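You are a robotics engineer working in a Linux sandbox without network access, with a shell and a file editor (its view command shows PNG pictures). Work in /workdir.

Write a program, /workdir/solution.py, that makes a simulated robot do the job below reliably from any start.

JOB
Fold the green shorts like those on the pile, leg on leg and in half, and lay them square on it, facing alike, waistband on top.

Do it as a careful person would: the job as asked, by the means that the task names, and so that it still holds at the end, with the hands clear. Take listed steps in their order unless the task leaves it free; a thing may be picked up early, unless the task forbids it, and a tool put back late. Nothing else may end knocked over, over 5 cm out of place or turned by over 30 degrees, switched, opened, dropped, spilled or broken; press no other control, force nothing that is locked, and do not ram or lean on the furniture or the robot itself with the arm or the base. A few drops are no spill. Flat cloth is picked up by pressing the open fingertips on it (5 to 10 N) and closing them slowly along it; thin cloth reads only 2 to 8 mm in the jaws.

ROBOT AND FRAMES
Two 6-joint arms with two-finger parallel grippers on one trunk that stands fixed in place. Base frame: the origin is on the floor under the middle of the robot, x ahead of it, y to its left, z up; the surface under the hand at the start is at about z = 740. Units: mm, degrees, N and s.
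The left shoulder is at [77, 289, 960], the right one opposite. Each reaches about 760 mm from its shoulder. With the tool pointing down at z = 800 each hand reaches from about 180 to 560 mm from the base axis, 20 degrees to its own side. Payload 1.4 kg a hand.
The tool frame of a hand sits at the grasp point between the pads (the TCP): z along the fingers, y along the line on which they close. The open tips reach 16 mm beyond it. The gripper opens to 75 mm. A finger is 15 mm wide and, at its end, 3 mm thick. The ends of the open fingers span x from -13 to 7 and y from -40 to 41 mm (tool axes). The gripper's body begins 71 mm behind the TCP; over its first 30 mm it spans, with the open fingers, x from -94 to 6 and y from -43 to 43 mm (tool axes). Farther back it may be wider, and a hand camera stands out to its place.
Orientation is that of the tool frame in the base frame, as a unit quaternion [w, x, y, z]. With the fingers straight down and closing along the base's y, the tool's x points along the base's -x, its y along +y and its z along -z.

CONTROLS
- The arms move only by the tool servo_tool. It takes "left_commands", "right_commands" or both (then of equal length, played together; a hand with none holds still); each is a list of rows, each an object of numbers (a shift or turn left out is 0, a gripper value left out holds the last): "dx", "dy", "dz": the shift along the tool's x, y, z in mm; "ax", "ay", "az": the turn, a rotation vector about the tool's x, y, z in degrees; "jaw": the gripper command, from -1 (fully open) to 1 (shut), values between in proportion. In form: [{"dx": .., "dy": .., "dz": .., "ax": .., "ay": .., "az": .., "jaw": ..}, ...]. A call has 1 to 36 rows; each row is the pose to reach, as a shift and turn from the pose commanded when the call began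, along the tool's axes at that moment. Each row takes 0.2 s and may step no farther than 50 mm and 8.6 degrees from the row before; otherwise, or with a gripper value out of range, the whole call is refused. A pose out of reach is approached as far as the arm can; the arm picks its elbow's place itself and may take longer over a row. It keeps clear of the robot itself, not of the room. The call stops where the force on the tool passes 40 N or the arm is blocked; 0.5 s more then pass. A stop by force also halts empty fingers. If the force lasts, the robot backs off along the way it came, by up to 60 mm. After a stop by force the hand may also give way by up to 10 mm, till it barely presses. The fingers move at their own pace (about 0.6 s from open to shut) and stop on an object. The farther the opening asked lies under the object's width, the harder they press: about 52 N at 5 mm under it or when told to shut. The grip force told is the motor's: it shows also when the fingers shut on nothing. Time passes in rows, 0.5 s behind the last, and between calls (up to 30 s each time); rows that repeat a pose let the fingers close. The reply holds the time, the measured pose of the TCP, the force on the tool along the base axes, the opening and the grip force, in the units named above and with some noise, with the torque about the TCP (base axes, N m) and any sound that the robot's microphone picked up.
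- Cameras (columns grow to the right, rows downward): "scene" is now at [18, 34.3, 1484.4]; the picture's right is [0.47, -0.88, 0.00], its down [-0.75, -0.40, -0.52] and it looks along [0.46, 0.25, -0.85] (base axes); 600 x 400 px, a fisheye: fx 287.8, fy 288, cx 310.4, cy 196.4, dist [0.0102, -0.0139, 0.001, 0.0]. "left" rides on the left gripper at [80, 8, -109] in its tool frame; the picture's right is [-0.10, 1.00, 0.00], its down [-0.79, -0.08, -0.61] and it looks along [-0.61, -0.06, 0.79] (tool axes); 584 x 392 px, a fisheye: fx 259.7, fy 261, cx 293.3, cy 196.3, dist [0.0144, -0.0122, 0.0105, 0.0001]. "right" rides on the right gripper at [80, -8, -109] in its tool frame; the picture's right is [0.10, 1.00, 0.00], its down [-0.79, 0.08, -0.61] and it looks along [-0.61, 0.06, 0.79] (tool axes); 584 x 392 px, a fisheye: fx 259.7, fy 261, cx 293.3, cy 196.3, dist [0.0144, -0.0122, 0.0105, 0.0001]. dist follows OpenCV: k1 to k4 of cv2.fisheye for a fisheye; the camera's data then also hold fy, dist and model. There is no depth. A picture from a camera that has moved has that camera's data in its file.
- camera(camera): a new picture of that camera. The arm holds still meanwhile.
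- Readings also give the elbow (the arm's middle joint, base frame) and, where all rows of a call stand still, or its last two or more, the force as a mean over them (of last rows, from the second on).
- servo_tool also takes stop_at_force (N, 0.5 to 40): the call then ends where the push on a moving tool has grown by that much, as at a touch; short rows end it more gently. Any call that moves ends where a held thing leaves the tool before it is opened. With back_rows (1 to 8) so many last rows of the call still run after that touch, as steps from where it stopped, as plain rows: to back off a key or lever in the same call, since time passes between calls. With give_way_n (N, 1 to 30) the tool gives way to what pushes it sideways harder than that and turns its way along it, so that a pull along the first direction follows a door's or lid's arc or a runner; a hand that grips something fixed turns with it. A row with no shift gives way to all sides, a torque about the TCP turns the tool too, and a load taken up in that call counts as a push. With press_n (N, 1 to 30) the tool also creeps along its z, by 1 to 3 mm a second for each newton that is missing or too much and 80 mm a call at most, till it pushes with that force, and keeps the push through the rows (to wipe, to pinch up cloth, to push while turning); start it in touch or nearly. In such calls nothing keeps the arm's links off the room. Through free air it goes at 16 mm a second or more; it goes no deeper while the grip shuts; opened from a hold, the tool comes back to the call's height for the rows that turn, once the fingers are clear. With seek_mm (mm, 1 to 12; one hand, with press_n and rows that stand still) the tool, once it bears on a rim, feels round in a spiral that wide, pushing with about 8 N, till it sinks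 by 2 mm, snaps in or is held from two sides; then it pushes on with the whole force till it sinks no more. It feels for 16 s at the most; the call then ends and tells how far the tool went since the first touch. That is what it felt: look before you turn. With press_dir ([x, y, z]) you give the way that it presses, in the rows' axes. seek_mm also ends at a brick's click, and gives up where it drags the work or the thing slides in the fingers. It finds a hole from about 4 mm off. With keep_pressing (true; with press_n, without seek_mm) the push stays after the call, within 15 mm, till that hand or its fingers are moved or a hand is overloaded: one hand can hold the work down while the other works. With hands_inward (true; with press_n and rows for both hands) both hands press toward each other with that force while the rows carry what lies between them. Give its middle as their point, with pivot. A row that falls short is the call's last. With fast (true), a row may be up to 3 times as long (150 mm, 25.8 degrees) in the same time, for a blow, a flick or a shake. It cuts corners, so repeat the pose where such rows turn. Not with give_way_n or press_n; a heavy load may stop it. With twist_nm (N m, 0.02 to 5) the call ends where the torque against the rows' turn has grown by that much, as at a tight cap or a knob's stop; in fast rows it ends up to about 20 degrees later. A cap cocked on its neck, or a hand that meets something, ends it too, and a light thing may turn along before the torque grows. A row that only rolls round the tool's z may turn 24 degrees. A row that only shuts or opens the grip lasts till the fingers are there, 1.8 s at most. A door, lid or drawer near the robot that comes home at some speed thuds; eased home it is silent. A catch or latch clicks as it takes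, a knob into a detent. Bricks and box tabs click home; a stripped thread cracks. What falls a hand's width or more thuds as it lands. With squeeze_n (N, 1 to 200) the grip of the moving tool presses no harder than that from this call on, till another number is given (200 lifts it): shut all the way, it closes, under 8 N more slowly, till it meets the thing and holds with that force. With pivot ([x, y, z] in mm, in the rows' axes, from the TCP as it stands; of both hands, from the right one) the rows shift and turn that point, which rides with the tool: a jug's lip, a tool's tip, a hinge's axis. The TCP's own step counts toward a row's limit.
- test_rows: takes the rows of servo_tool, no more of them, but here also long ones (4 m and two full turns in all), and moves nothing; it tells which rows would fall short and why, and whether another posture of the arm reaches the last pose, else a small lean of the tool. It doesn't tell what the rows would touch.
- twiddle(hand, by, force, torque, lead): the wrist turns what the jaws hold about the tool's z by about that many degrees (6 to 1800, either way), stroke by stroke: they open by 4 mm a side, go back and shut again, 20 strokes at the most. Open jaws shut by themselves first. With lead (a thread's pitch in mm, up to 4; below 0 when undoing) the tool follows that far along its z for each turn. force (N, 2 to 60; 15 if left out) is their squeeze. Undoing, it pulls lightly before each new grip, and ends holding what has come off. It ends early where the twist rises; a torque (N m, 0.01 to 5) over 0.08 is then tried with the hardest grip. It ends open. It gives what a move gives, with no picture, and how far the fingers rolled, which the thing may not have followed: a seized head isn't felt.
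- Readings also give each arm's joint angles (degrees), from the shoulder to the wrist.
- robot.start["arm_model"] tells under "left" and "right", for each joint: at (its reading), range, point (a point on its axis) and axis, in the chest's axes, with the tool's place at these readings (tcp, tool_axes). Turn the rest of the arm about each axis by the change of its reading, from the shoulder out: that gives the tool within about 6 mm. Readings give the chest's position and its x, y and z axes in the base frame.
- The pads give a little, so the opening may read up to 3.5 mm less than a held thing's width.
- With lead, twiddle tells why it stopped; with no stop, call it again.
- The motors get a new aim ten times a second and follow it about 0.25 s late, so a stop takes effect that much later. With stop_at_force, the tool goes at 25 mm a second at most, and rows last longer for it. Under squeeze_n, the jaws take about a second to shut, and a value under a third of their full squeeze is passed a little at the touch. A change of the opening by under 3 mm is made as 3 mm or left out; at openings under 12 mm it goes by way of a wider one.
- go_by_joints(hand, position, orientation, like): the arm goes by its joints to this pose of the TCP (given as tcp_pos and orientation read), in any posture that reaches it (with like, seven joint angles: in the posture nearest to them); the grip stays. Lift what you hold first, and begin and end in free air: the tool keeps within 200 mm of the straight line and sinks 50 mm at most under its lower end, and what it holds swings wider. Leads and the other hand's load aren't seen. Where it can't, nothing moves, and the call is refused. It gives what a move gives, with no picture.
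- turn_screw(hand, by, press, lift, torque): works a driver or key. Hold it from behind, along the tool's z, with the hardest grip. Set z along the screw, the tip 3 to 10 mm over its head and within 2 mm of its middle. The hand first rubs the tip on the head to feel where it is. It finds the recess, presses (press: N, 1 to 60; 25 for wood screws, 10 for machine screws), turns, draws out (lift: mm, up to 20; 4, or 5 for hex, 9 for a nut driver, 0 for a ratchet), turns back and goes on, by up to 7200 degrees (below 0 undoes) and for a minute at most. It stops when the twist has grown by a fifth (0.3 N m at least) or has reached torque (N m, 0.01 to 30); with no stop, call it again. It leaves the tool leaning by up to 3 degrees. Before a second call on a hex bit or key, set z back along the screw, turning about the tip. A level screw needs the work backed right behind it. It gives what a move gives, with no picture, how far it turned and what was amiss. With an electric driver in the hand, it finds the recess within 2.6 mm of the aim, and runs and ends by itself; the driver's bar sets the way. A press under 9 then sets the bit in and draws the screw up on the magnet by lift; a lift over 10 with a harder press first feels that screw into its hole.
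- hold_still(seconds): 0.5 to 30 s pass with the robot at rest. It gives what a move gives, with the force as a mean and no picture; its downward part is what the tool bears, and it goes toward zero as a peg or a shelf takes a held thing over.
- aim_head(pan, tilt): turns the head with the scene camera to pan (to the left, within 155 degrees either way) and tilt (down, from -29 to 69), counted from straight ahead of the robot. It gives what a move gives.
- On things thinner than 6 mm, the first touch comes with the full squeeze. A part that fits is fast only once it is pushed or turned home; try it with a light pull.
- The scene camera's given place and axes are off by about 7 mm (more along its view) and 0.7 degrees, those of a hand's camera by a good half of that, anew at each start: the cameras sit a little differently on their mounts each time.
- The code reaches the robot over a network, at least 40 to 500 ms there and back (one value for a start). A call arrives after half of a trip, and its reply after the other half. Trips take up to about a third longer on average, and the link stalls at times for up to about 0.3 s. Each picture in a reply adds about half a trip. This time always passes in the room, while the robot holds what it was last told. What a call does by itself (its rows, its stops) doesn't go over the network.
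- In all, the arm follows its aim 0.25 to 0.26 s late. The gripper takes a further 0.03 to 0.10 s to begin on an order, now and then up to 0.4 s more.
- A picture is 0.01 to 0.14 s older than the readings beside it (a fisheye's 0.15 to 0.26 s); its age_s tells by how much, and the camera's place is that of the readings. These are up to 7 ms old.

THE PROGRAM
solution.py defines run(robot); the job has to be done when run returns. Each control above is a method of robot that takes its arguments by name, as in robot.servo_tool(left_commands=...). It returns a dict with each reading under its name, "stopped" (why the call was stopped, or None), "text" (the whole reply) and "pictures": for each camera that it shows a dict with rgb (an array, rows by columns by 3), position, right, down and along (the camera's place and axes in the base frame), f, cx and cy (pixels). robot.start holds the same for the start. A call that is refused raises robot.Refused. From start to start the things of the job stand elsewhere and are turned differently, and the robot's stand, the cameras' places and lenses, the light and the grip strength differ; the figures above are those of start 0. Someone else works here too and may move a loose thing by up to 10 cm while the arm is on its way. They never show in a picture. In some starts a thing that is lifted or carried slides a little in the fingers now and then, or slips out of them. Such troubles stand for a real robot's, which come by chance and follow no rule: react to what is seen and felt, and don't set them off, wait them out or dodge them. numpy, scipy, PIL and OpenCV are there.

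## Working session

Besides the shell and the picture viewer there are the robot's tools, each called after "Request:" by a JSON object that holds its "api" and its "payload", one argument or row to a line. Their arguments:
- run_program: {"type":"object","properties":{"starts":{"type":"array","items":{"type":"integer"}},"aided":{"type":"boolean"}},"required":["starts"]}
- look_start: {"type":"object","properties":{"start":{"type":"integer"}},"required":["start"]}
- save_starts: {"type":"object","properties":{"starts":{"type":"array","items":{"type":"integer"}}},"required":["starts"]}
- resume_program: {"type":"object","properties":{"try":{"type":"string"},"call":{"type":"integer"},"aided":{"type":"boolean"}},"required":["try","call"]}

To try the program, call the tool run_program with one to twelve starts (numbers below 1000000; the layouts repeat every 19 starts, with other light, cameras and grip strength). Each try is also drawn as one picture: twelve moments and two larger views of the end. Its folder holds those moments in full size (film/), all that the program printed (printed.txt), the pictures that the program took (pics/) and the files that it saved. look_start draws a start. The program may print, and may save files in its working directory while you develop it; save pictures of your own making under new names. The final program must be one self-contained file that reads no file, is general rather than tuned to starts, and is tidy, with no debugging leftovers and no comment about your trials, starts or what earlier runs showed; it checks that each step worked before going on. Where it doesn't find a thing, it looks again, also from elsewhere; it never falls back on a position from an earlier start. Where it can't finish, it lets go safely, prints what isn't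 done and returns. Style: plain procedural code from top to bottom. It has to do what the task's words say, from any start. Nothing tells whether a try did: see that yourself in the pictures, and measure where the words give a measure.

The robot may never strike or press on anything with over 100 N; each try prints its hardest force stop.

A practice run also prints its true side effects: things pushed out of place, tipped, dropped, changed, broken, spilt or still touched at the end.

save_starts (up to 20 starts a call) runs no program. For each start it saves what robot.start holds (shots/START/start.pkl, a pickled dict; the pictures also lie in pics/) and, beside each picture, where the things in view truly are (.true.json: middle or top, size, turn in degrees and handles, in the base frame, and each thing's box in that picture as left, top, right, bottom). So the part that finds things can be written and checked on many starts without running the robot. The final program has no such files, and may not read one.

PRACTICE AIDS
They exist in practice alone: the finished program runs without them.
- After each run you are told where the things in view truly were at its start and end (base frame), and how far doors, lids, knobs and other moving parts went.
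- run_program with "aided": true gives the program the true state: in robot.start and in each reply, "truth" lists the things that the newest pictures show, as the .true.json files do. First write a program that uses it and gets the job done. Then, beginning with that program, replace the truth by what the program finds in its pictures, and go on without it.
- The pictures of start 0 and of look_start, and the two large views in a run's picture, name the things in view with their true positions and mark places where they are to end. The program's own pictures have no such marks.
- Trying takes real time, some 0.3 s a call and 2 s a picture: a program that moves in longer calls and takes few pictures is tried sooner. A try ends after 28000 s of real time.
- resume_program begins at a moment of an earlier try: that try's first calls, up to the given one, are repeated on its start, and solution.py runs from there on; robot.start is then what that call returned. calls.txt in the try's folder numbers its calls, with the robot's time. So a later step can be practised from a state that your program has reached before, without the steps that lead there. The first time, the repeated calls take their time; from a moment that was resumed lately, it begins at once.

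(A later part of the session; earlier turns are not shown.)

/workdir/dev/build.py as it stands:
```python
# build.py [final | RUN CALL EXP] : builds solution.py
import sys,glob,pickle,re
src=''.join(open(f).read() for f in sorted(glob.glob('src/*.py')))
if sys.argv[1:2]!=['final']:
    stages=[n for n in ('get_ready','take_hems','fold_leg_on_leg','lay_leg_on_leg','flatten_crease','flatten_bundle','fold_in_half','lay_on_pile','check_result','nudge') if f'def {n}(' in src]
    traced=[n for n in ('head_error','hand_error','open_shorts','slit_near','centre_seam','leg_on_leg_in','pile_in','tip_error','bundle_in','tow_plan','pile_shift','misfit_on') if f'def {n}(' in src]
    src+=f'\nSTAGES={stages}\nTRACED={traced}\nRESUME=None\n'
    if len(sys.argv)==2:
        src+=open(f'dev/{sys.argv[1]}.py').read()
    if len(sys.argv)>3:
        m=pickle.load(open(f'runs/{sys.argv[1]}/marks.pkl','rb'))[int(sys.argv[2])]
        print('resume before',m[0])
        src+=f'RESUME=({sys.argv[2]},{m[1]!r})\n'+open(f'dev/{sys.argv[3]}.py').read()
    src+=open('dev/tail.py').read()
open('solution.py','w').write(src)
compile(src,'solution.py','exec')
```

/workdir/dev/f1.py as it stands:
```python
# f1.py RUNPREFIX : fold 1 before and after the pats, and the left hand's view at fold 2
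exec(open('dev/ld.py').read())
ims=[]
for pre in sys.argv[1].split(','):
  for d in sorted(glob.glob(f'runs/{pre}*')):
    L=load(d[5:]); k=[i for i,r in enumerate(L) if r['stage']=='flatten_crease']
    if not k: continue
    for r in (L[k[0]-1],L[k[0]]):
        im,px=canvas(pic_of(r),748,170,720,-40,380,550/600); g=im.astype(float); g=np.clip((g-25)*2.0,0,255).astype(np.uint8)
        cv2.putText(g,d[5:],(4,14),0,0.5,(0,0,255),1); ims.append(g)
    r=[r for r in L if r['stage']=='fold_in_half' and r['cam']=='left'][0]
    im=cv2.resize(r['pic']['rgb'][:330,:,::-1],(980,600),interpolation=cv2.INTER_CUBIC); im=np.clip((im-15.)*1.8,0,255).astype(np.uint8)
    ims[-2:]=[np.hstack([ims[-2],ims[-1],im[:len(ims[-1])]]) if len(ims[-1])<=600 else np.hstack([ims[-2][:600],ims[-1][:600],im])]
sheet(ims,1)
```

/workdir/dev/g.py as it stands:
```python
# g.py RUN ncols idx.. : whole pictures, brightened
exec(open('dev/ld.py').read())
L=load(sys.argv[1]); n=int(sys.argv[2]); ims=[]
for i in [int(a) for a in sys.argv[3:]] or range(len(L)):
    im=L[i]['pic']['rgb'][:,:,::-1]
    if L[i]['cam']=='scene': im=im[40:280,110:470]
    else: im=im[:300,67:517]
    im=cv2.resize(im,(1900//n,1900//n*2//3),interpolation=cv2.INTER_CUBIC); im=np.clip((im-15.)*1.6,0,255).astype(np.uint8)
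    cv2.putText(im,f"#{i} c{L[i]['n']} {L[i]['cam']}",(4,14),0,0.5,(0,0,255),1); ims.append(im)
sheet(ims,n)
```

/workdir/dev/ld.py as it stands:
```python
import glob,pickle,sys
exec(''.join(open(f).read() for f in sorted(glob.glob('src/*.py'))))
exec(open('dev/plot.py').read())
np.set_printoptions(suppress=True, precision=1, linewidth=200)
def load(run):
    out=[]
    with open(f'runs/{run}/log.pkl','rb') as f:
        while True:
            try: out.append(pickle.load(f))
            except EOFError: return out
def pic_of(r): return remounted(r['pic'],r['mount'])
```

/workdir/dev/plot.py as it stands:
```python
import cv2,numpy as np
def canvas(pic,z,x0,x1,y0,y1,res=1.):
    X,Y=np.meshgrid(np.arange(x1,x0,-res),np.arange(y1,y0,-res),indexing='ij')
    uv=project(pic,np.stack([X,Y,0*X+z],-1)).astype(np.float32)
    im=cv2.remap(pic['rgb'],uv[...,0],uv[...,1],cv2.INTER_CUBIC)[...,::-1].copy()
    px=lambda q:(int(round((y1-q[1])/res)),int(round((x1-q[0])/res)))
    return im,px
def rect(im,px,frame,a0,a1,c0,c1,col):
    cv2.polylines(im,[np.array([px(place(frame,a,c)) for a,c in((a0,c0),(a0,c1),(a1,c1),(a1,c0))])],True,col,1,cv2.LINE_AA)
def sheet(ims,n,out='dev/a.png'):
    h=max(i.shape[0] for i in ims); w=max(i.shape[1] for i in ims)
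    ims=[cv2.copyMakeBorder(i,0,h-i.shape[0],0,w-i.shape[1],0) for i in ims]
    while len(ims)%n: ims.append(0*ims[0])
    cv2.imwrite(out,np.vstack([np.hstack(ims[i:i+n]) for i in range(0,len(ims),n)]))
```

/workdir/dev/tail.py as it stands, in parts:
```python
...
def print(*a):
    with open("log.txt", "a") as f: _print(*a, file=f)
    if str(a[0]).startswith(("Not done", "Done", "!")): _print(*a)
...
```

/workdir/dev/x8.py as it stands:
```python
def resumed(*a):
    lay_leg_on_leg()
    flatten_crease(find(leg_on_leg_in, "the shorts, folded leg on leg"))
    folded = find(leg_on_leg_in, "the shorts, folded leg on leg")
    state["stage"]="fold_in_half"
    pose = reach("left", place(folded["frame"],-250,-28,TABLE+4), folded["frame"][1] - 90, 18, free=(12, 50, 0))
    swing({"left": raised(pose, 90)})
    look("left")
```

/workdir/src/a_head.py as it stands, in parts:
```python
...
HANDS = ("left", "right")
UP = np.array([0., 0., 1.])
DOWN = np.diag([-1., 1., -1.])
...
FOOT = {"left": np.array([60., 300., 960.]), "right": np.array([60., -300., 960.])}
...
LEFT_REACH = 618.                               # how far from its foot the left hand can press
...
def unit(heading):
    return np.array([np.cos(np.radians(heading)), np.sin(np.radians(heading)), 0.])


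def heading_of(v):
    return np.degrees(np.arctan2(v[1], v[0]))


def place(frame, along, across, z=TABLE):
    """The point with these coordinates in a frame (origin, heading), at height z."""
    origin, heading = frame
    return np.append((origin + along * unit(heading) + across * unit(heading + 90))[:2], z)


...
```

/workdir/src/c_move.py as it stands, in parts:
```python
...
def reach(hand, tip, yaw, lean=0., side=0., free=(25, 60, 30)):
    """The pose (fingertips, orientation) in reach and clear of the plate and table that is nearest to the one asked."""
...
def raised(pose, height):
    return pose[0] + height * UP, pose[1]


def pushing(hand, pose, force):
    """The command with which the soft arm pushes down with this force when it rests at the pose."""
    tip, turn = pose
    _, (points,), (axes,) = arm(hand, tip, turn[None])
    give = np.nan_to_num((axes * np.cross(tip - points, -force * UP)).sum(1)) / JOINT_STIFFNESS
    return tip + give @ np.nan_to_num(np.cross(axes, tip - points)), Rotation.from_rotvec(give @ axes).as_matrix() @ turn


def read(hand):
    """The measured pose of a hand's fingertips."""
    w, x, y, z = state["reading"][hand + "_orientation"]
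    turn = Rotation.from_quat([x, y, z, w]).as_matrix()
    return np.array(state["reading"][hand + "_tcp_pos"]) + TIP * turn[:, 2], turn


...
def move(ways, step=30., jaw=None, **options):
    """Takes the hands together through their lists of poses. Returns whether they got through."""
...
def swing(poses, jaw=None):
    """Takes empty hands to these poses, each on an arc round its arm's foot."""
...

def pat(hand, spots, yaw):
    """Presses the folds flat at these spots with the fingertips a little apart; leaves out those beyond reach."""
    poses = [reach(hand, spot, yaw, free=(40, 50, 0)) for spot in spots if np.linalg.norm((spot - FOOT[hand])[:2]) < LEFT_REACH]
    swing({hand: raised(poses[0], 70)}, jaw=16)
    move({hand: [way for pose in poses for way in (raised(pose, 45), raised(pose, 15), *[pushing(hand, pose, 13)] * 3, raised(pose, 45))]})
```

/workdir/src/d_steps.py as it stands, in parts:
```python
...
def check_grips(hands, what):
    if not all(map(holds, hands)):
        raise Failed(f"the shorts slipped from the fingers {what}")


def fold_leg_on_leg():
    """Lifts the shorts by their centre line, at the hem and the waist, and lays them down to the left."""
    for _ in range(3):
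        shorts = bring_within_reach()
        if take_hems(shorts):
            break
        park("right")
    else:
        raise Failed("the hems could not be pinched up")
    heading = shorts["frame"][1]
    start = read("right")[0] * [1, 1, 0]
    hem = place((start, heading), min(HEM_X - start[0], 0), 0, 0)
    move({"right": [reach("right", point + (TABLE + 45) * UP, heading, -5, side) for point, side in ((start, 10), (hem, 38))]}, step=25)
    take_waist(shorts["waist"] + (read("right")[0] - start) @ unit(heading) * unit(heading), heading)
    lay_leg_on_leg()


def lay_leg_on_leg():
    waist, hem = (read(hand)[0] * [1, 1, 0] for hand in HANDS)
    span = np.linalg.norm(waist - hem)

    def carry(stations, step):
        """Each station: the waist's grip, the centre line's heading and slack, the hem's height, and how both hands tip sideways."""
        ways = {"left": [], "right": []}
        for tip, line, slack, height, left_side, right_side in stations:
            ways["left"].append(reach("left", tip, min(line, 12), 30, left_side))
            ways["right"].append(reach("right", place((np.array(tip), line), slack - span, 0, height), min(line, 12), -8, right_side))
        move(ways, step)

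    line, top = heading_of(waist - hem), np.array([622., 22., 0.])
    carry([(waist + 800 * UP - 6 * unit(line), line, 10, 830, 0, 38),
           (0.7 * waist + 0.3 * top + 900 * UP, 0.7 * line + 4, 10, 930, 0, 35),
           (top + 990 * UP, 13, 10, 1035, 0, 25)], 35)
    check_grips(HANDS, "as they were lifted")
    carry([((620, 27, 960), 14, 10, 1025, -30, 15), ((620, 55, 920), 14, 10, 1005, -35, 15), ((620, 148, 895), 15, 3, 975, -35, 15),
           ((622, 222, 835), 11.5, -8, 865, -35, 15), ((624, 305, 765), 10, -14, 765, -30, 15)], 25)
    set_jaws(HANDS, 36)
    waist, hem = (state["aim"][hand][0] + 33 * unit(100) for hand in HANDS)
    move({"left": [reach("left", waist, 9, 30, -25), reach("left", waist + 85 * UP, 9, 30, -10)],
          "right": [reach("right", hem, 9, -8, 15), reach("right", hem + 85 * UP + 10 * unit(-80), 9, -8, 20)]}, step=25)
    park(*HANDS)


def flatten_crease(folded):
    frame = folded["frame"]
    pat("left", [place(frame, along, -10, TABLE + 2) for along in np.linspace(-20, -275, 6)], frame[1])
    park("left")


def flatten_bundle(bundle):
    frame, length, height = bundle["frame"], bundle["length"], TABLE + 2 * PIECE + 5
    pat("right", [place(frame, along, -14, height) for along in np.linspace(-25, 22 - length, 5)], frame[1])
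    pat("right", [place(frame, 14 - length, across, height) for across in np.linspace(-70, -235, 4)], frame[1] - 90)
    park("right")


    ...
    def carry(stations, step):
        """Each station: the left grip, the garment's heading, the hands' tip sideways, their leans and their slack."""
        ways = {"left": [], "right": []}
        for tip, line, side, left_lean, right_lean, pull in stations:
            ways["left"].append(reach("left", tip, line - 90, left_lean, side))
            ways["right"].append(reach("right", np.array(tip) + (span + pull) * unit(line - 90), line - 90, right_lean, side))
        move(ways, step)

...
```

View /workdir/dev/a.png

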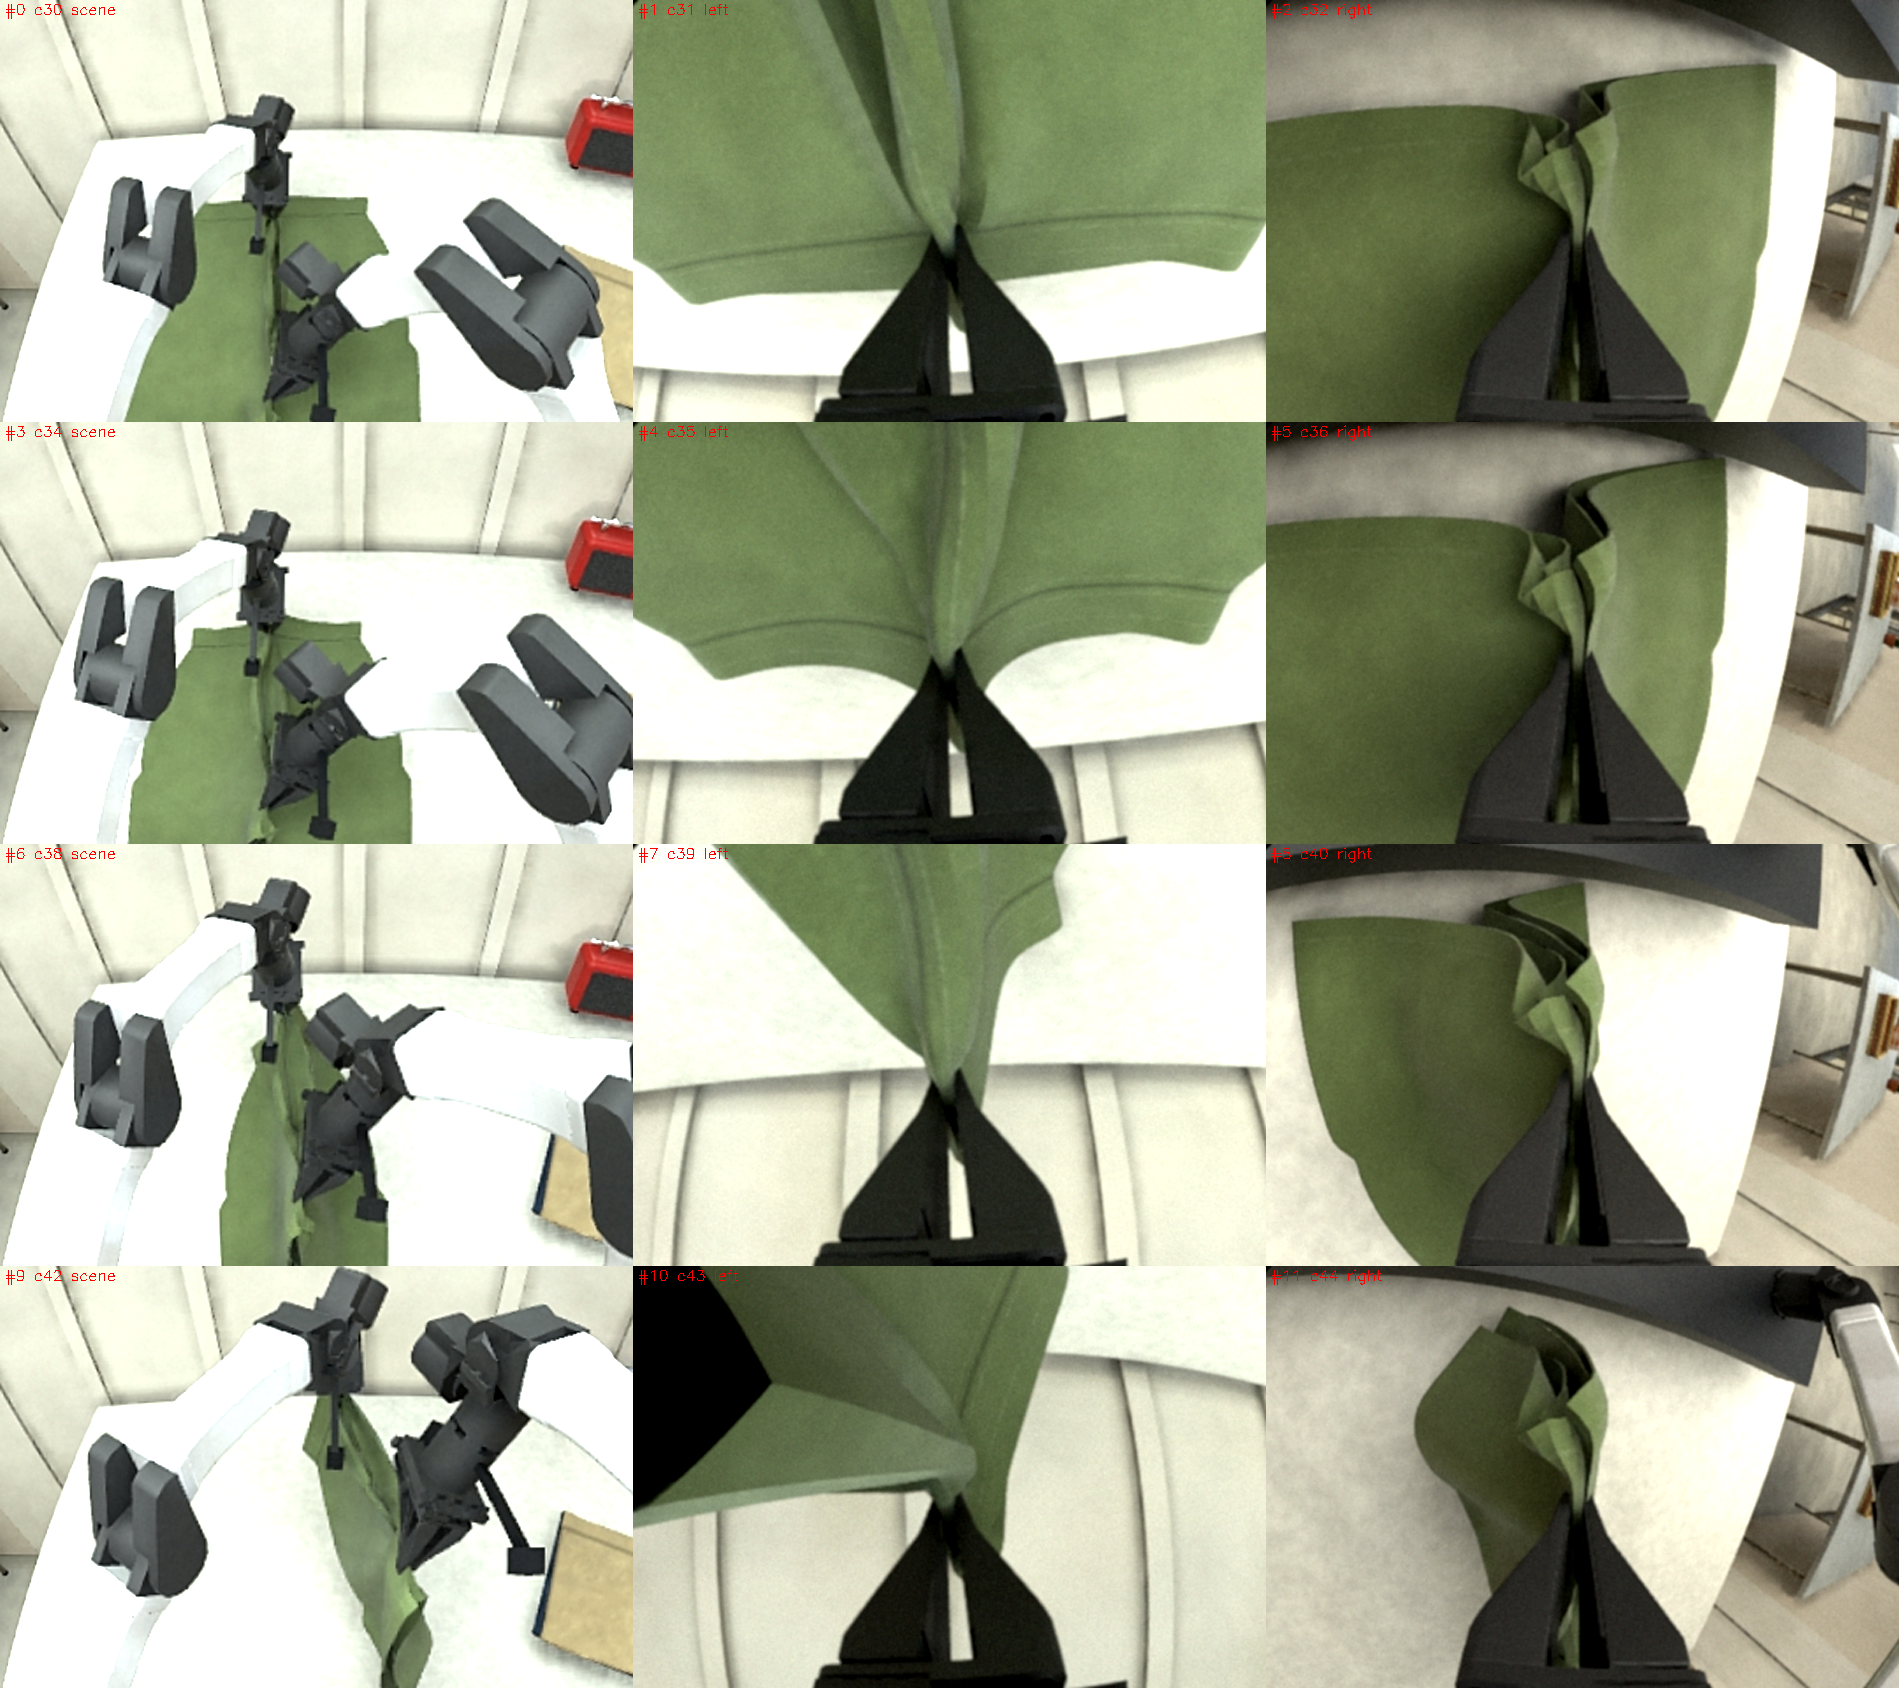

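```bash
cd /workdir && cat > dev/t3.py <<'EOF'
exec(open('dev/ld.py').read())
def show(st,span=352):
    for tip,line,slack,height,ls,rs in st:
        p,R=reach("left",tip,min(line,12),30,ls)
        hem=place((np.array(tip,float),line),slack-span,0,height)
        cam=p+R@np.array([80,8,-125.])
        e=Rotation.from_matrix(R@DOWN).as_euler("ZYX",degrees=True)*[1,-1,1]
        d=(hem-p)/np.linalg.norm(hem-p); v=cam-p; s=v@d; off=v-s*d
        p2,R2=reach("right",hem,min(line,12),-8,rs); e2=Rotation.from_matrix(R2@DOWN).as_euler("ZYX",degrees=True)*[1,-1,1]
        print(np.array(tip),e,'cam along',round(s),'left',round(off@unit(line+90)),'up',round(off[2]),'| hem',hem,e2)
show([((616,137,800),2,10,830,0,38),((620,103,900),5,10,930,0,35),((622,22,990),13,10,1035,0,25),
((620, 27, 960), 14, 10, 1025, -30, 15), ((620, 55, 920), 14, 10, 1005, -35, 15), ((620, 148, 895), 15, 3, 975, -35, 15),((622, 222, 835), 11.5, -8, 865, -35, 15), ((624, 305, 765), 10, -14, 765, -30, 15)])
print()
show([((616,137,800),2,10,830,-10,38),((620,103,900),5,10,930,-25,35),((622,22,990),13,10,1035,-35,25),((615,22,975),13,10,1030,-35,25),((610,22,960),13,10,1030,-35,25),((600,22,960),13,10,1030,-35,25)])
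EOF
python3 dev/t3.py; python3 dev/g.py 056_start13 3 12 13 14
```

```text
[616 137 800] [ 2. 30.  0.] cam along 137 left 8 up 56 | hem [274.2 125.1 830. ] [ 2. -8. 38.]
[620 103 900] [ 5. 35.  0.] cam along 142 left 8 up 44 | hem [279.3  73.2 930. ] [ 5. -8. 35.]
[622  22 990] [ 9.5 52.5 -5. ] cam along 146 left 28 up -7 | hem [ 288.8  -54.9 1035. ] [12.  -3.  27.5]
[620  27 960] [ 12.  35. -30.] cam along 128 left 74 up 16 | hem [ 288.2  -55.7 1025. ] [12.  2. 15.]
[620  55 920] [ 12.  30. -35.] cam along 123 left 82 up 15 | hem [ 288.2  -27.7 1005. ] [12.  -3.  17.5]
[620 148 895] [ 12.  30. -35.] cam along 121 left 84 up 18 | hem [282.9  57.7 975. ] [12. -3. 15.]
[622 222 835] [ 11.5  30.  -35. ] cam along 121 left 78 up 35 | hem [269.2 150.2 865. ] [11.5 -8.  15. ]
[624 305 765] [ 10.  30. -30.] cam along 121 left 69 up 50 | hem [263.6 241.4 765. ] [ 7.5 -5.5 25. ]

[616 137 800] [  2.  30. -10.] cam along 135 left 30 up 54 | hem [274.2 125.1 830. ] [ 2. -8. 38.]
[620 103 900] [  5.  30. -25.] cam along 129 left 60 up 44 | hem [279.3  73.2 930. ] [ 5. -8. 35.]
[622  22 990] [ 12.   35.  -37.5] cam along 121 left 85 up 16 | hem [ 288.8  -54.9 1035. ] [12.  -3.  27.5]
[615  22 975] [ 12.   32.5 -35. ] cam along 123 left 80 up 20 | hem [ 281.8  -54.9 1030. ] [12. -3. 25.]
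[610  22 960] [ 12.  30. -35.] cam along 123 left 80 up 20 | hem [ 276.8  -54.9 1030. ] [12. -3. 25.]
[600  22 960] [ 12.  30. -35.] cam along 123 left 80 up 20 | hem [ 266.8  -54.9 1030. ] [12. -3. 25.]
```

View /workdir/dev/a.png

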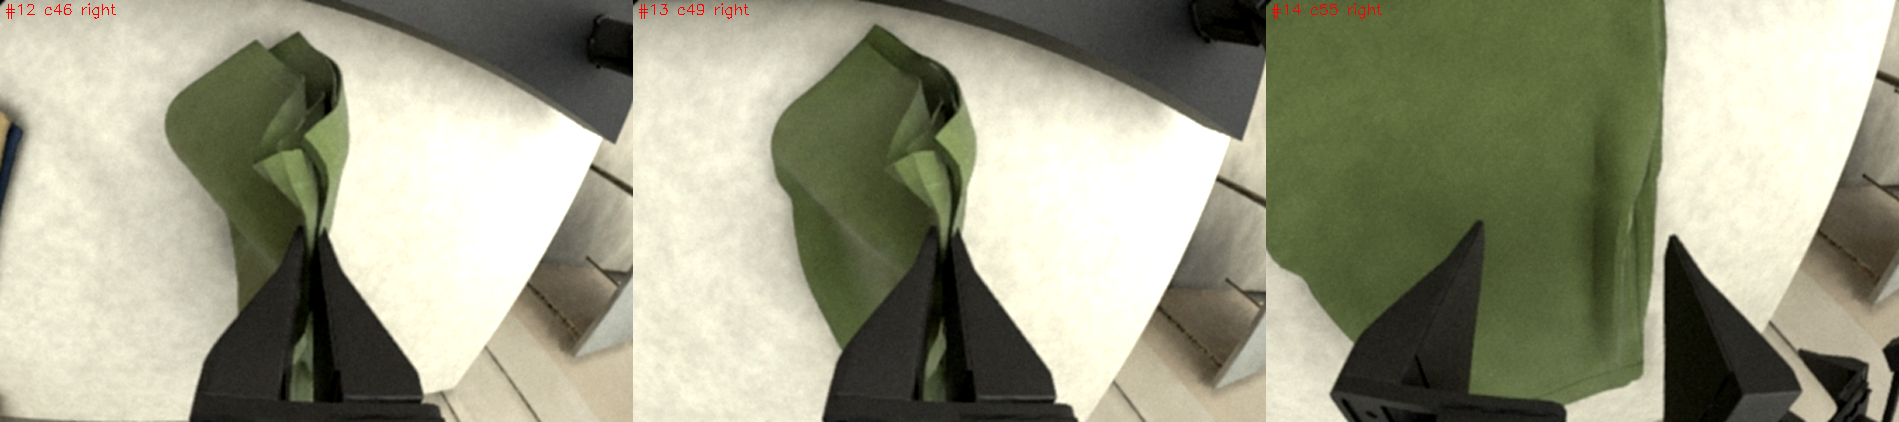

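```bash
cd /workdir && python3 - <<'EOF'
s=open('src/d_steps.py').read()
s=s.replace('''    line, top = heading_of(waist - hem), np.array([622., 22., 0.])
    carry([(waist + 800 * UP - 6 * unit(line), line, 10, 830, 0, 38),
           (0.7 * waist + 0.3 * top + 900 * UP, 0.7 * line + 4, 10, 930, 0, 35),
           (top + 990 * UP, 13, 10, 1035, 0, 25)], 35)
    check_grips(HANDS, "as they were lifted")
    carry([((620, 27, 960), 14, 10, 1025, -30, 15), ((620, 55, 920), 14, 10, 1005, -35, 15), ((620, 148, 895), 15, 3, 975, -35, 15),
           ((622, 222, 835), 11.5, -8, 865, -35, 15), ((624, 305, 765), 10, -14, 765, -30, 15)], 25)''',
'''    line, top = heading_of(waist - hem), np.array([620., 22., 0.])
    carry([(waist + 800 * UP - 6 * unit(line), line, 10, 830, -12, 38),
           (0.7 * waist + 0.3 * top + 900 * UP, 0.7 * line + 4, 10, 930, -30, 35),
           (top + 985 * UP, 13, 10, 1035, -35, 25)], 35)
    check_grips(HANDS, "as they were lifted")
    carry([((620, 27, 960), 14, 10, 1025, -35, 15), ((620, 55, 920), 14, 10, 1005, -35, 15), ((620, 148, 895), 15, 5, 975, -35, 15),
           ((622, 222, 835), 11.5, 0, 865, -35, 15), ((624, 305, 765), 10, -4, 765, -30, 15)], 25)''')
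open('src/d_steps.py','w').write(s)
EOF
python3 dev/build.py 052_start13 29 x8
```

```text
resume before take_hems
```

Request:
{"api": "resume_program", "payload": {
  "try": "052_start13",
  "call": 29,
  "aided": true
}}

```text
start 13: the program ran to its end; ended at 92 s after 13 calls; force stops 0; side effects: none; picture: runs/057_start13/film.png
truly, at the start (base frame, mm): green shorts middle [456.0, 137.0, 743.0], its own corners (two of the hem, then the upper outer ends) [[204.0, 443.0, 746.0], [233.0, -190.0, 746.0], [706.0, -50.0, 747.0], [688.0, 342.0, 751.0]], the middle of its top edge [698.0, 148.0, 742.0], 100% lying open
truly, at the end (base frame, mm): green shorts middle [446.0, 175.0, 746.0], its own corners (two of the hem, then the upper outer ends) [[219.0, 7.0, 741.0], [229.0, -14.0, 747.0], [685.0, 136.0, 766.0], [683.0, 149.0, 743.0]], the middle of its top edge [666.0, 329.0, 749.0], 49% lying open; folded beige shorts middle [364.0, -491.0, 764.0], turned -112.0 degrees; folded blue shorts middle [370.0, -477.0, 748.0], turned -115.0 degrees
```

```bash
cd /workdir && python3 dev/build.py 052_start2 31 x8
```

```text
resume before take_hems
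```

Request:
{"api": "resume_program", "payload": {
  "try": "052_start2",
  "call": 31,
  "aided": true
}}

```text
start 2: the program ran to its end; ended at 106 s after 13 calls; force stops 0; side effects: none; picture: runs/058_start2/film.png
truly, at the start (base frame, mm): green shorts middle [458.0, 16.0, 743.0], its own corners (two of the hem, then the upper outer ends) [[170.0, 288.0, 746.0], [277.0, -337.0, 746.0], [729.0, -139.0, 747.0], [663.0, 248.0, 751.0]], the middle of its top edge [697.0, 56.0, 742.0], 100% lying open
truly, at the end (base frame, mm): green shorts middle [446.0, 172.0, 746.0], its own corners (two of the hem, then the upper outer ends) [[222.0, 2.0, 741.0], [220.0, -13.0, 751.0], [687.0, 131.0, 761.0], [681.0, 146.0, 743.0]], the middle of its top edge [666.0, 325.0, 749.0], 50% lying open; folded beige shorts middle [407.0, -653.0, 764.0], turned -92.0 degrees; folded blue shorts middle [399.0, -652.0, 748.0], turned -95.0 degrees
```

```bash
cd /workdir && python3 dev/f1.py 057,058; grep -h "TRUTH green\|leg_on_leg_in" runs/05[78]*/log.txt | cut -c1-250
```

```text
        TRUTH green shorts {'centre': [446, 175, 746], 'top_z': 775, 'own_corners': [[219, 7, 741], [229, -14, 747], [686, 133, 762], [683, 148, 743]], 'neck': [669, 327, 749]}
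      leg_on_leg_in {'frame': [[655.5, 329.6, 0.0], 8.5], 'length': 478.7, 'width': 277.8}
        TRUTH green shorts {'centre': [446, 175, 746], 'top_z': 774, 'own_corners': [[219, 7, 741], [229, -14, 747], [685, 136, 766], [683, 149, 743]], 'neck': [666, 329, 749]}
      leg_on_leg_in {'frame': [[653.9, 330.8, 0.0], 8.5], 'length': 477.2, 'width': 279.2}
        TRUTH green shorts {'centre': [446, 172, 747], 'top_z': 780, 'own_corners': [[222, 2, 741], [220, -13, 751], [687, 130, 760], [682, 146, 743]], 'neck': [667, 324, 751]}
      leg_on_leg_in {'frame': [[660.1, 325.7, 0.0], 7.0], 'length': 475.4, 'width': 284.2}
        TRUTH green shorts {'centre': [446, 172, 746], 'top_z': 765, 'own_corners': [[222, 2, 741], [220, -13, 751], [687, 131, 761], [681, 146, 743]], 'neck': [666, 325, 749]}
      leg_on_leg_in {'frame': [[660.1, 325.8, 0.0], 6.5], 'length': 473.4, 'width': 287.6}
```

View /workdir/dev/a.png

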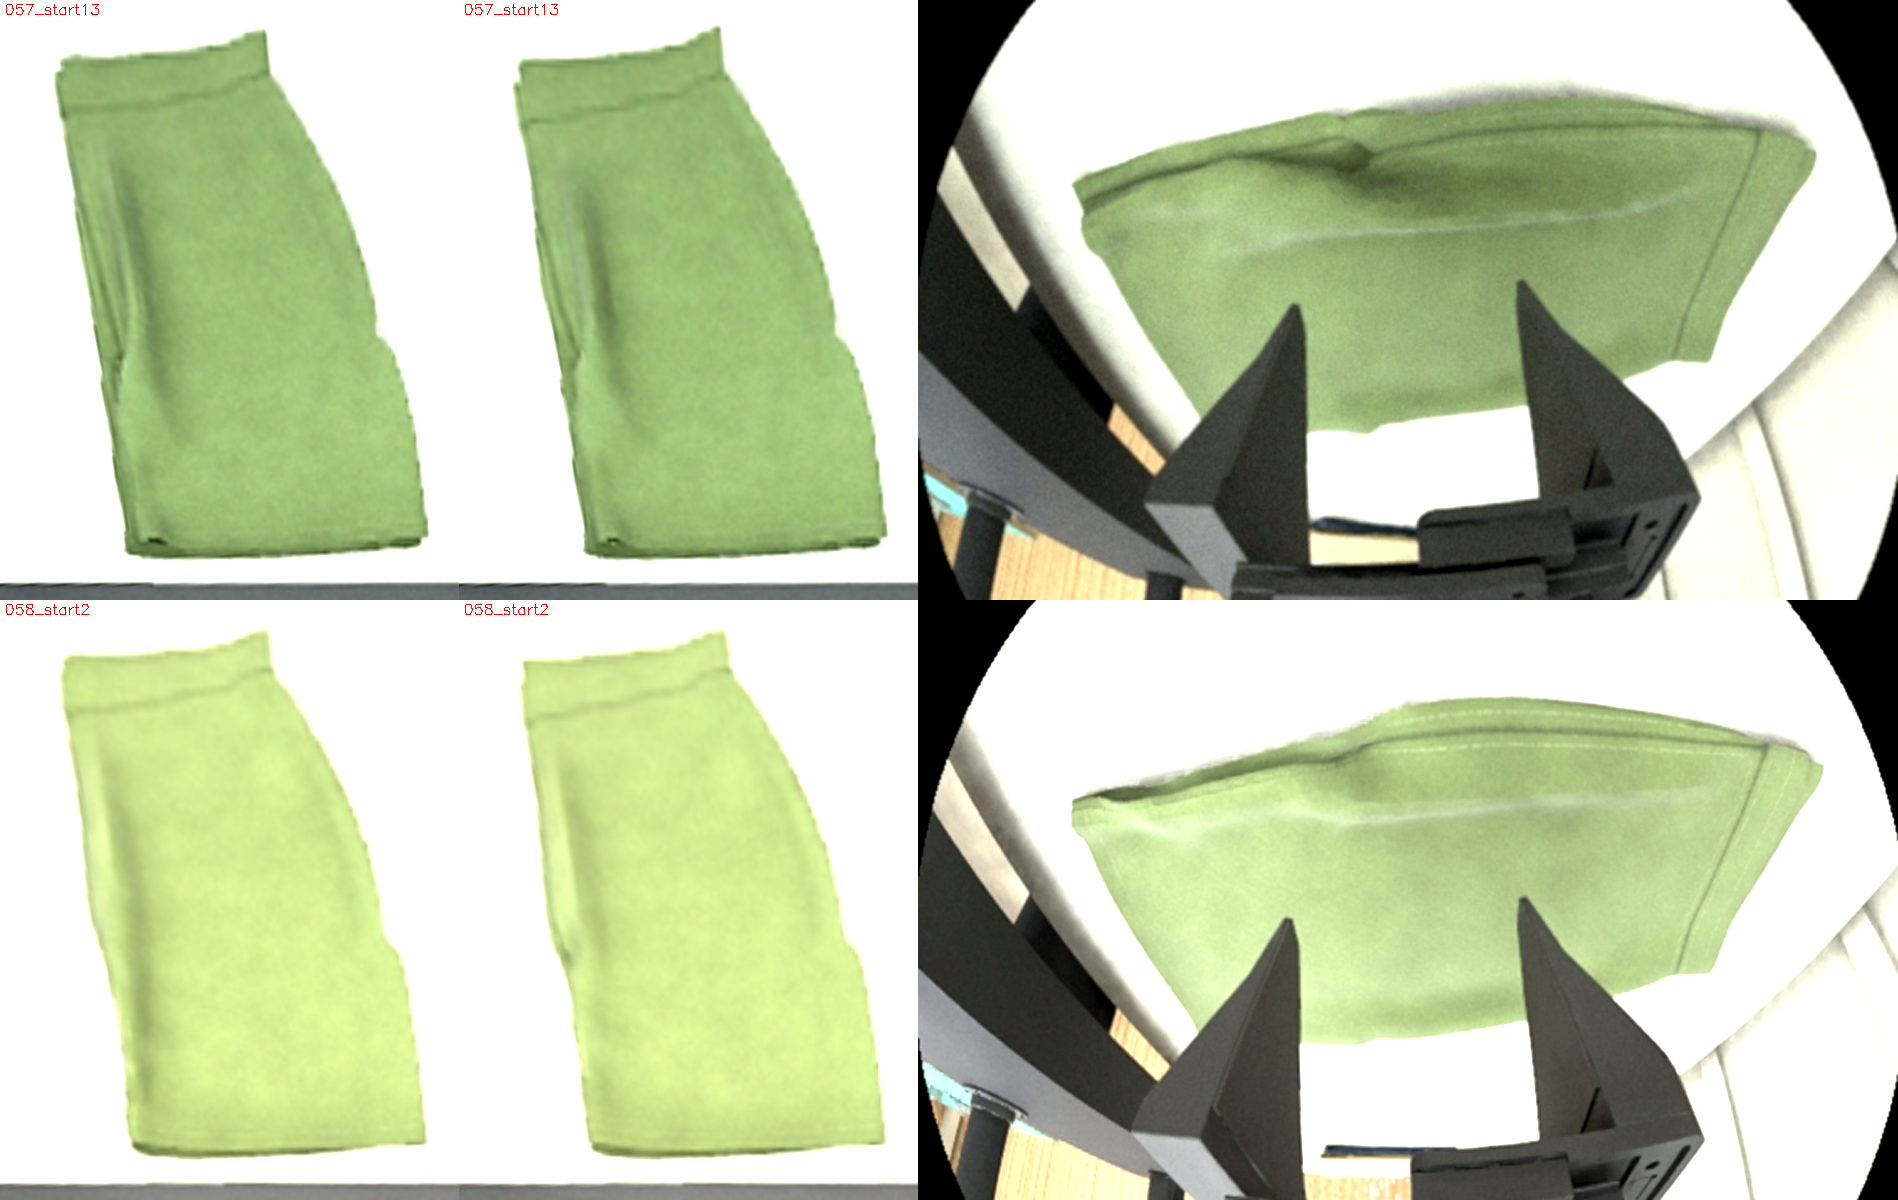

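```bash
cd /workdir && python3 - <<'EOF'
s=open('src/c_move.py').read()
i=s.index('def pat(')
s=s[:i]+'''def pat(hand, spots, yaw, stroke):
    """Strokes a fold outward and presses it flat at these spots, the fingertips a little apart; leaves out those beyond reach."""
    way = []
    for spot in spots:
        if np.linalg.norm((spot - FOOT[hand])[:2]) < LEFT_REACH:
            tip, turn = reach(hand, spot, yaw, free=(40, 50, 0))
            way += [(tip - stroke + 45 * UP, turn), (tip - stroke + 20 * UP, turn), (tip + 15 * UP, turn),
                    *[pushing(hand, (tip, turn), 13)] * 3, (tip + 45 * UP, turn)]
    if way:
        swing({hand: raised(way[0], 25)}, jaw=16)
        move({hand: way})
'''
open('src/c_move.py','w').write(s)
s=open('src/d_steps.py').read()
s=s.replace('''np.linspace(-20, -275, 6)], frame[1])''','''np.linspace(-20, -330, 7)], frame[1], 45 * unit(frame[1] + 90))''')
s=s.replace('''22 - length, 5)], frame[1])''','''22 - length, 5)], frame[1], np.zeros(3))''').replace('''-235, 4)], frame[1] - 90)''','''-235, 4)], frame[1] - 90, np.zeros(3))''')
open('src/d_steps.py','w').write(s)
EOF
sed 's/^    lay_leg_on_leg()$//' dev/x8.py > dev/x10.py; grep -n "servo\|look" runs/057_start13/log.txt | cut -c1-150; python3 dev/build.py 057_start13 34 x10
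```

```text
2:  30 servo t=48.1 [26s] L [615  23 977] [ 11  34 -34] F=[ 1 -1  0] M=-0.03 w=4.6 g=37 | R [ 276  -56 1023] [11 -4 26] F=[ 1  1 -2] M=-0.02 w=5.3 g=5
3:  31 servo t=53.3 [42s] L [618 300 766] [ 10  29 -30] F=[-5 -1  0] M=-0.03 w=4.6 g=38 | R [266 236 767] [ 5 -7 24] F=[-2 -5  0] M=0.04 w=5.1 g=49  
4:  32 servo t=54.3 [10s] L [621 300 769] [ 10  29 -30] F=[-2  0  0] M=0.00 w=36.5 g=0 | R [265 237 768] [ 5 -8 25] F=[-2 -2  0] M=-0.01 w=36.3 g=0  
5:  33 servo t=56.5 [10s] L [615 336 835] [  9  29 -10] F=[ 1  1 -1] M=0.01 w=36.5 g=0 | R [257 261 838] [ 6  6 24] F=[-1 -2 -1] M=-0.02 w=36.3 g=0  
6:  34 servo t=63.5 [8s] L [ 96 595 994] [75  0 -1] F=[0 1 0] M=0.01 w=75.0 g=0 | R [  92 -594  997] [-75   0   1] F=[ 0 -2  0] M=-0.03 w=75.0 g=0  
7:  35 look#0 scene
13:  36 servo t=68.3 [5s] L [637 314 820] [ 8 24 -1] F=[-5 -1  0] M=0.06 w=16.0 g=0  
14:  37 servo t=76.2 [46s] L [509 301 784] [ 8 -1  0] F=[ 5  0 -1] M=-0.00 w=16.0 g=0  
15:  38 servo t=82.7 [30s] L [381 279 780] [ 8 -1  0] F=[ 0  1 -1] M=-0.00 w=16.0 g=0  
16:  39 servo t=86.5 [5s] L [ 89 593 993] [75 -1  0] F=[ 0 -1 -2] M=0.00 w=74.7 g=0  
17:  40 look#1 scene
20:  41 servo t=92.2 [5s] L [410 269 840] [-81  18   0] F=[-2  0  1] M=-0.04 w=74.7 g=0  
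21:  42 look#2 left
resume before lay_leg_on_leg
```

Request:
{"api": "resume_program", "payload": {
  "try": "057_start13",
  "call": 34,
  "aided": true
}}

```text
start 13: the program ran to its end; ended at 99 s after 9 calls; force stops 0; side effects: none; picture: runs/059_start13/film.png
truly, at the start (base frame, mm): green shorts middle [456.0, 137.0, 743.0], its own corners (two of the hem, then the upper outer ends) [[204.0, 443.0, 746.0], [233.0, -190.0, 746.0], [706.0, -50.0, 747.0], [688.0, 342.0, 751.0]], the middle of its top edge [698.0, 148.0, 742.0], 100% lying open
truly, at the end (base frame, mm): green shorts middle [443.0, 190.0, 746.0], its own corners (two of the hem, then the upper outer ends) [[226.0, 4.0, 741.0], [237.0, -1.0, 762.0], [673.0, 171.0, 775.0], [682.0, 166.0, 745.0]], the middle of its top edge [660.0, 348.0, 743.0], 50% lying open; folded beige shorts middle [364.0, -491.0, 764.0], turned -112.0 degrees; folded blue shorts middle [370.0, -477.0, 748.0], turned -115.0 degrees
```

```bash
cd /workdir && python3 dev/f1.py 059; cat runs/059*/log.txt | cut -c1-250
```

```text
  35 look#0 scene
        TRUTH green shorts {'centre': [446, 175, 746], 'top_z': 775, 'own_corners': [[219, 7, 741], [229, -14, 747], [686, 133, 762], [683, 148, 743]], 'neck': [669, 327, 749]}
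        TRUTH folded beige shorts {'centre': [364, -491, 764], 'yaw': -112}
        TRUTH folded blue shorts {'centre': [370, -477, 748], 'yaw': -115}
      leg_on_leg_in {'frame': [[655.5, 329.3, 0.0], 8.5], 'length': 478.7, 'width': 277.6}
===== flatten_crease after call 35
  36 servo t=68.6 [6s] L [644 272 819] [ 8 24  0] F=[-3  0  1] M=0.04 w=16.0 g=0  
  37 servo t=76.4 [37s] L [527 299 749] [ 9 -2  0] F=[-1 -1  0] M=-0.04 w=16.0 g=0  
  38 servo t=84.3 [45s] L [384 234 785] [ 8 -1  0] F=[ 1 -1  0] M=0.03 w=16.0 g=0  
  39 servo t=89.5 [22s] L [327 269 781] [ 9 -1  0] F=[ 0  1 -1] M=0.06 w=16.0 g=0  
  40 servo t=93.4 [5s] L [  93  592 1000] [75  1  1] F=[ 0 -1  0] M=-0.06 w=74.7 g=0  
  41 look#1 scene
        TRUTH green shorts {'centre': [443, 190, 746], 'top_z': 775, 'own_corners': [[226, 4, 741], [237, -1, 762], [673, 171, 775], [682, 166, 745]], 'neck': [660, 348, 743]}
      leg_on_leg_in {'frame': [[649.8, 353.3, 0.0], 7.5], 'length': 468.3, 'width': 302.0}
  42 servo t=99.1 [5s] L [404 295 838] [-82  18   0] F=[-1  0  0] M=0.01 w=74.7 g=0  
  43 look#2 left
```

View /workdir/dev/a.png

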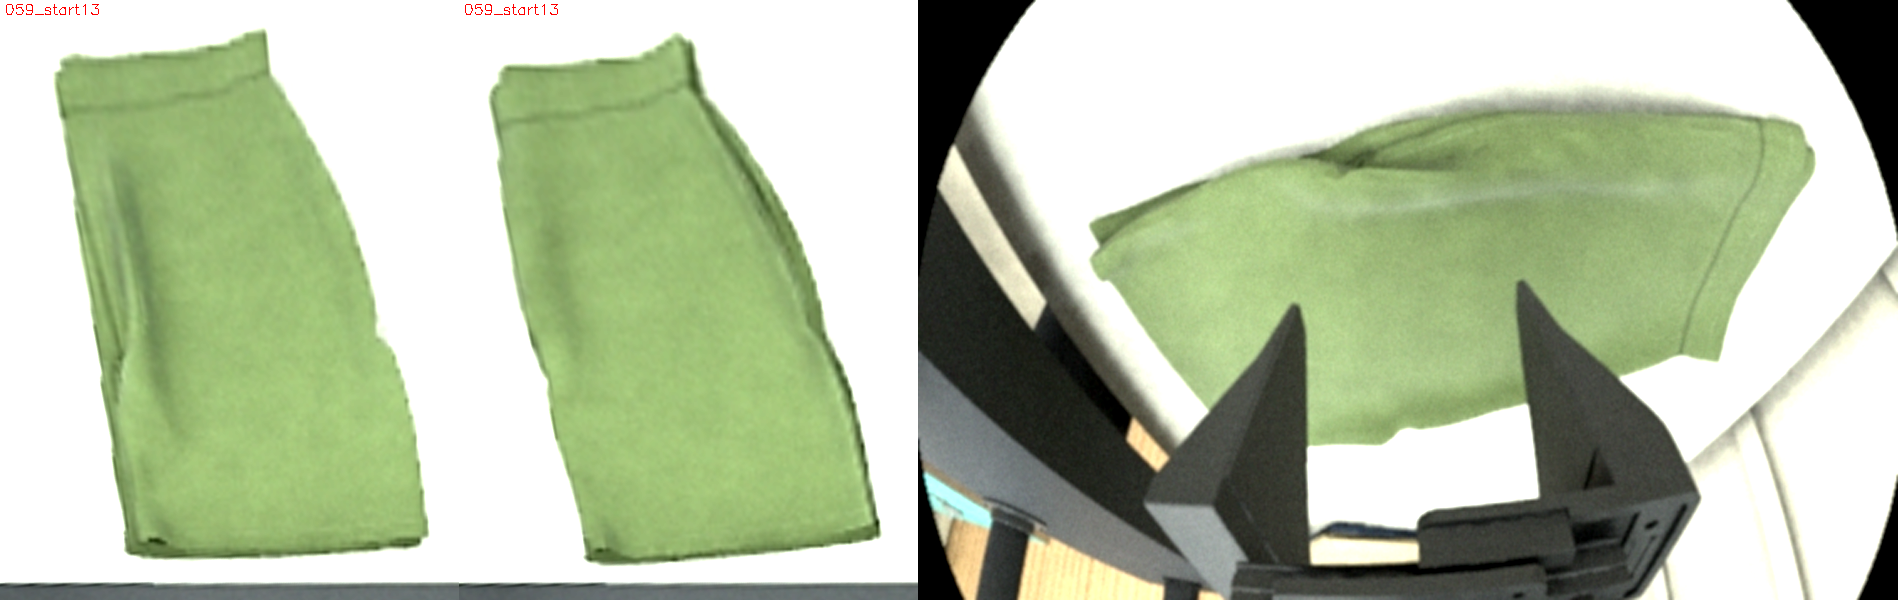

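```bash
cd /workdir && grep -n "servo\|look\|=====" runs/052_start1/log.txt | sed -n 22,52p | cut -c1-200
```

```text
33:  20 servo t=32.1 [6s] R [326  41 764] [ 2 -2  2] F=[ 2  1 -1] M=-0.03 w=75.0 g=0  
34:  21 servo t=33.1 [1s] R [339  61 774] [2 0 4] F=[0 0 0] M=-0.03 w=75.0 g=0  
35:  22 servo t=34.5 [6s] R [339  54 743] [2 0 2] F=[-2 -1  9] M=-0.21 w=74.9 g=0  
36:  23 servo t=35.4 [7s] R [339  54 743] [ 2 -1  3] F=[ 2  3 12] M=0.21 w=75.0 g=0  
37:  24 look#6 right
40:  25 servo t=37.6 [23s] R [339  52 743] [2 0 3] F=[ 1 -1 10] M=0.07 w=19.5 g=2  
41:  26 servo t=38.6 [9s] R [335  49 761] [ 2 -1  3] F=[-1  0 -2] M=0.01 w=19.2 g=0  
42:  27 servo t=39.7 [1s] R [327  50 763] [ 2 -1  4] F=[0 0 0] M=0.02 w=75.0 g=0  
43:  28 servo t=41.1 [6s] R [328  46 743] [2 0 3] F=[ 0  1 11] M=0.07 w=75.0 g=0  
44:  29 look#7 right
47:  30 servo t=47.0 [48s] R [328  49 743] [2 0 4] F=[ 0  2 10] M=0.04 w=4.7 g=9  
48:  31 servo t=48.0 [12s] R [328  49 745] [2 0 4] F=[ 0 -2  3] M=0.04 w=4.5 g=8  
49:  32 servo t=49.9 [19s] R [257  49 778] [  2 -12  37] F=[ 4  2 -1] M=0.08 w=4.5 g=8  
50:  33 servo t=55.4 [50s] L [634  65 810] [ 2 33 -1] F=[-5  2  0] M=0.02 w=74.6 g=0  
51:  34 look#8 left
54:  35 look#9 left
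56:  36 servo t=56.9 [10s] L [631  54 765] [ 1 35  0] F=[ 2 -2 -1] M=0.00 w=49.6 g=0  
57:  37 servo t=58.9 [18s] L [624  55 742] [ 1 32  1] F=[-7  4 12] M=0.26 w=49.5 g=0  
58:  38 servo t=59.8 [7s] L [626  56 743] [ 1 33  0] F=[-2 -1 13] M=-0.02 w=49.5 g=0  
59:  39 servo t=61.0 [11s] L [623  56 755] [ 1 33 -1] F=[ 4 -2 -1] M=-0.03 w=49.6 g=0  
60:  40 servo t=62.0 [12s] L [630  51 766] [ 1 35 -2] F=[0 0 0] M=-0.03 w=49.6 g=0  
61:  41 servo t=64.0 [17s] L [623  53 742] [ 0 32  0] F=[-7  3 13] M=-0.05 w=49.6 g=0  
62:  42 servo t=66.5 [22s] L [626  51 742] [ 0 33 -1] F=[-5  2 12] M=0.04 w=3.6 g=50  
63:  43 servo t=67.7 [11s] L [627  50 746] [ 1 34 -1] F=[-6  2  6] M=-0.00 w=3.5 g=50  
64:  44 servo t=70.7 [25s] L [616  23 964] [ 6 49 -2] F=[-1  0 -1] M=0.03 w=3.5 g=50 | R [ 275  -56 1025] [12 -4 24] F=[-1  0 -5] M=-0.02 w=4.5 g=8  
65:  45 servo t=76.1 [40s] L [613 301 766] [ 10  29 -30] F=[-4 -2  0] M=-0.03 w=3.4 g=50 | R [263 240 771] [ 8 -5 25] F=[-4 -6  0] M=0.03 w=4.5 g=8  
66:  46 servo t=77.2 [9s] L [613 302 766] [ 10  29 -30] F=[-2 -1  0] M=-0.01 w=36.4 g=0 | R [264 241 771] [ 8 -5 25] F=[ 0 -1  0] M=0.03 w=36.5 g=0  
67:  47 servo t=79.3 [11s] L [609 340 840] [  9  29 -10] F=[ 4  0 -1] M=0.03 w=36.4 g=0 | R [259 262 837] [ 9  8 24] F=[ 0  1 -1] M=0.00 w=36.5 g=0  
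68:  48 servo t=86.3 [8s] L [ 92 592 995] [75  0 -1] F=[0 1 0] M=0.01 w=75.0 g=0 | R [  92 -595  997] [-75   0   0] F=[ 1 -3  1] M=-0.01 w=75.0 g=0  
69:  49 look#10 scene
72:===== flatten_crease after call 49
```

```bash
cd /workdir && python3 dev/build.py 052_start1 43 x9
```

```text
resume before take_hems
```

Request:
{"api": "resume_program", "payload": {
  "try": "052_start1",
  "call": 43,
  "aided": true
}}

```text
start 1: the program ran to its end; ended at 101 s after 40 calls; force stops 0; side effects: none; picture: runs/060_start1/film.png
truly, at the start (base frame, mm): green shorts middle [528.0, -65.0, 743.0], its own corners (two of the hem, then the upper outer ends) [[272.0, 237.0, 746.0], [309.0, -396.0, 747.0], [781.0, -249.0, 747.0], [757.0, 143.0, 751.0]], the middle of its top edge [770.0, -51.0, 742.0], 100% lying open; folded beige shorts middle [385.0, -619.0, 764.0], turned -82.0 degrees; folded blue shorts middle [379.0, -616.0, 748.0], turned -84.0 degrees
truly, at the end (base frame, mm): green shorts middle [451.0, 175.0, 747.0], its own corners (two of the hem, then the upper outer ends) [[217.0, 13.0, 741.0], [235.0, -17.0, 741.0], [692.0, 138.0, 764.0], [690.0, 138.0, 743.0]], the middle of its top edge [676.0, 320.0, 747.0], 49% lying open; folded beige shorts middle [385.0, -619.0, 764.0], turned -82.0 degrees; folded blue shorts middle [379.0, -616.0, 748.0], turned -84.0 degrees
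```

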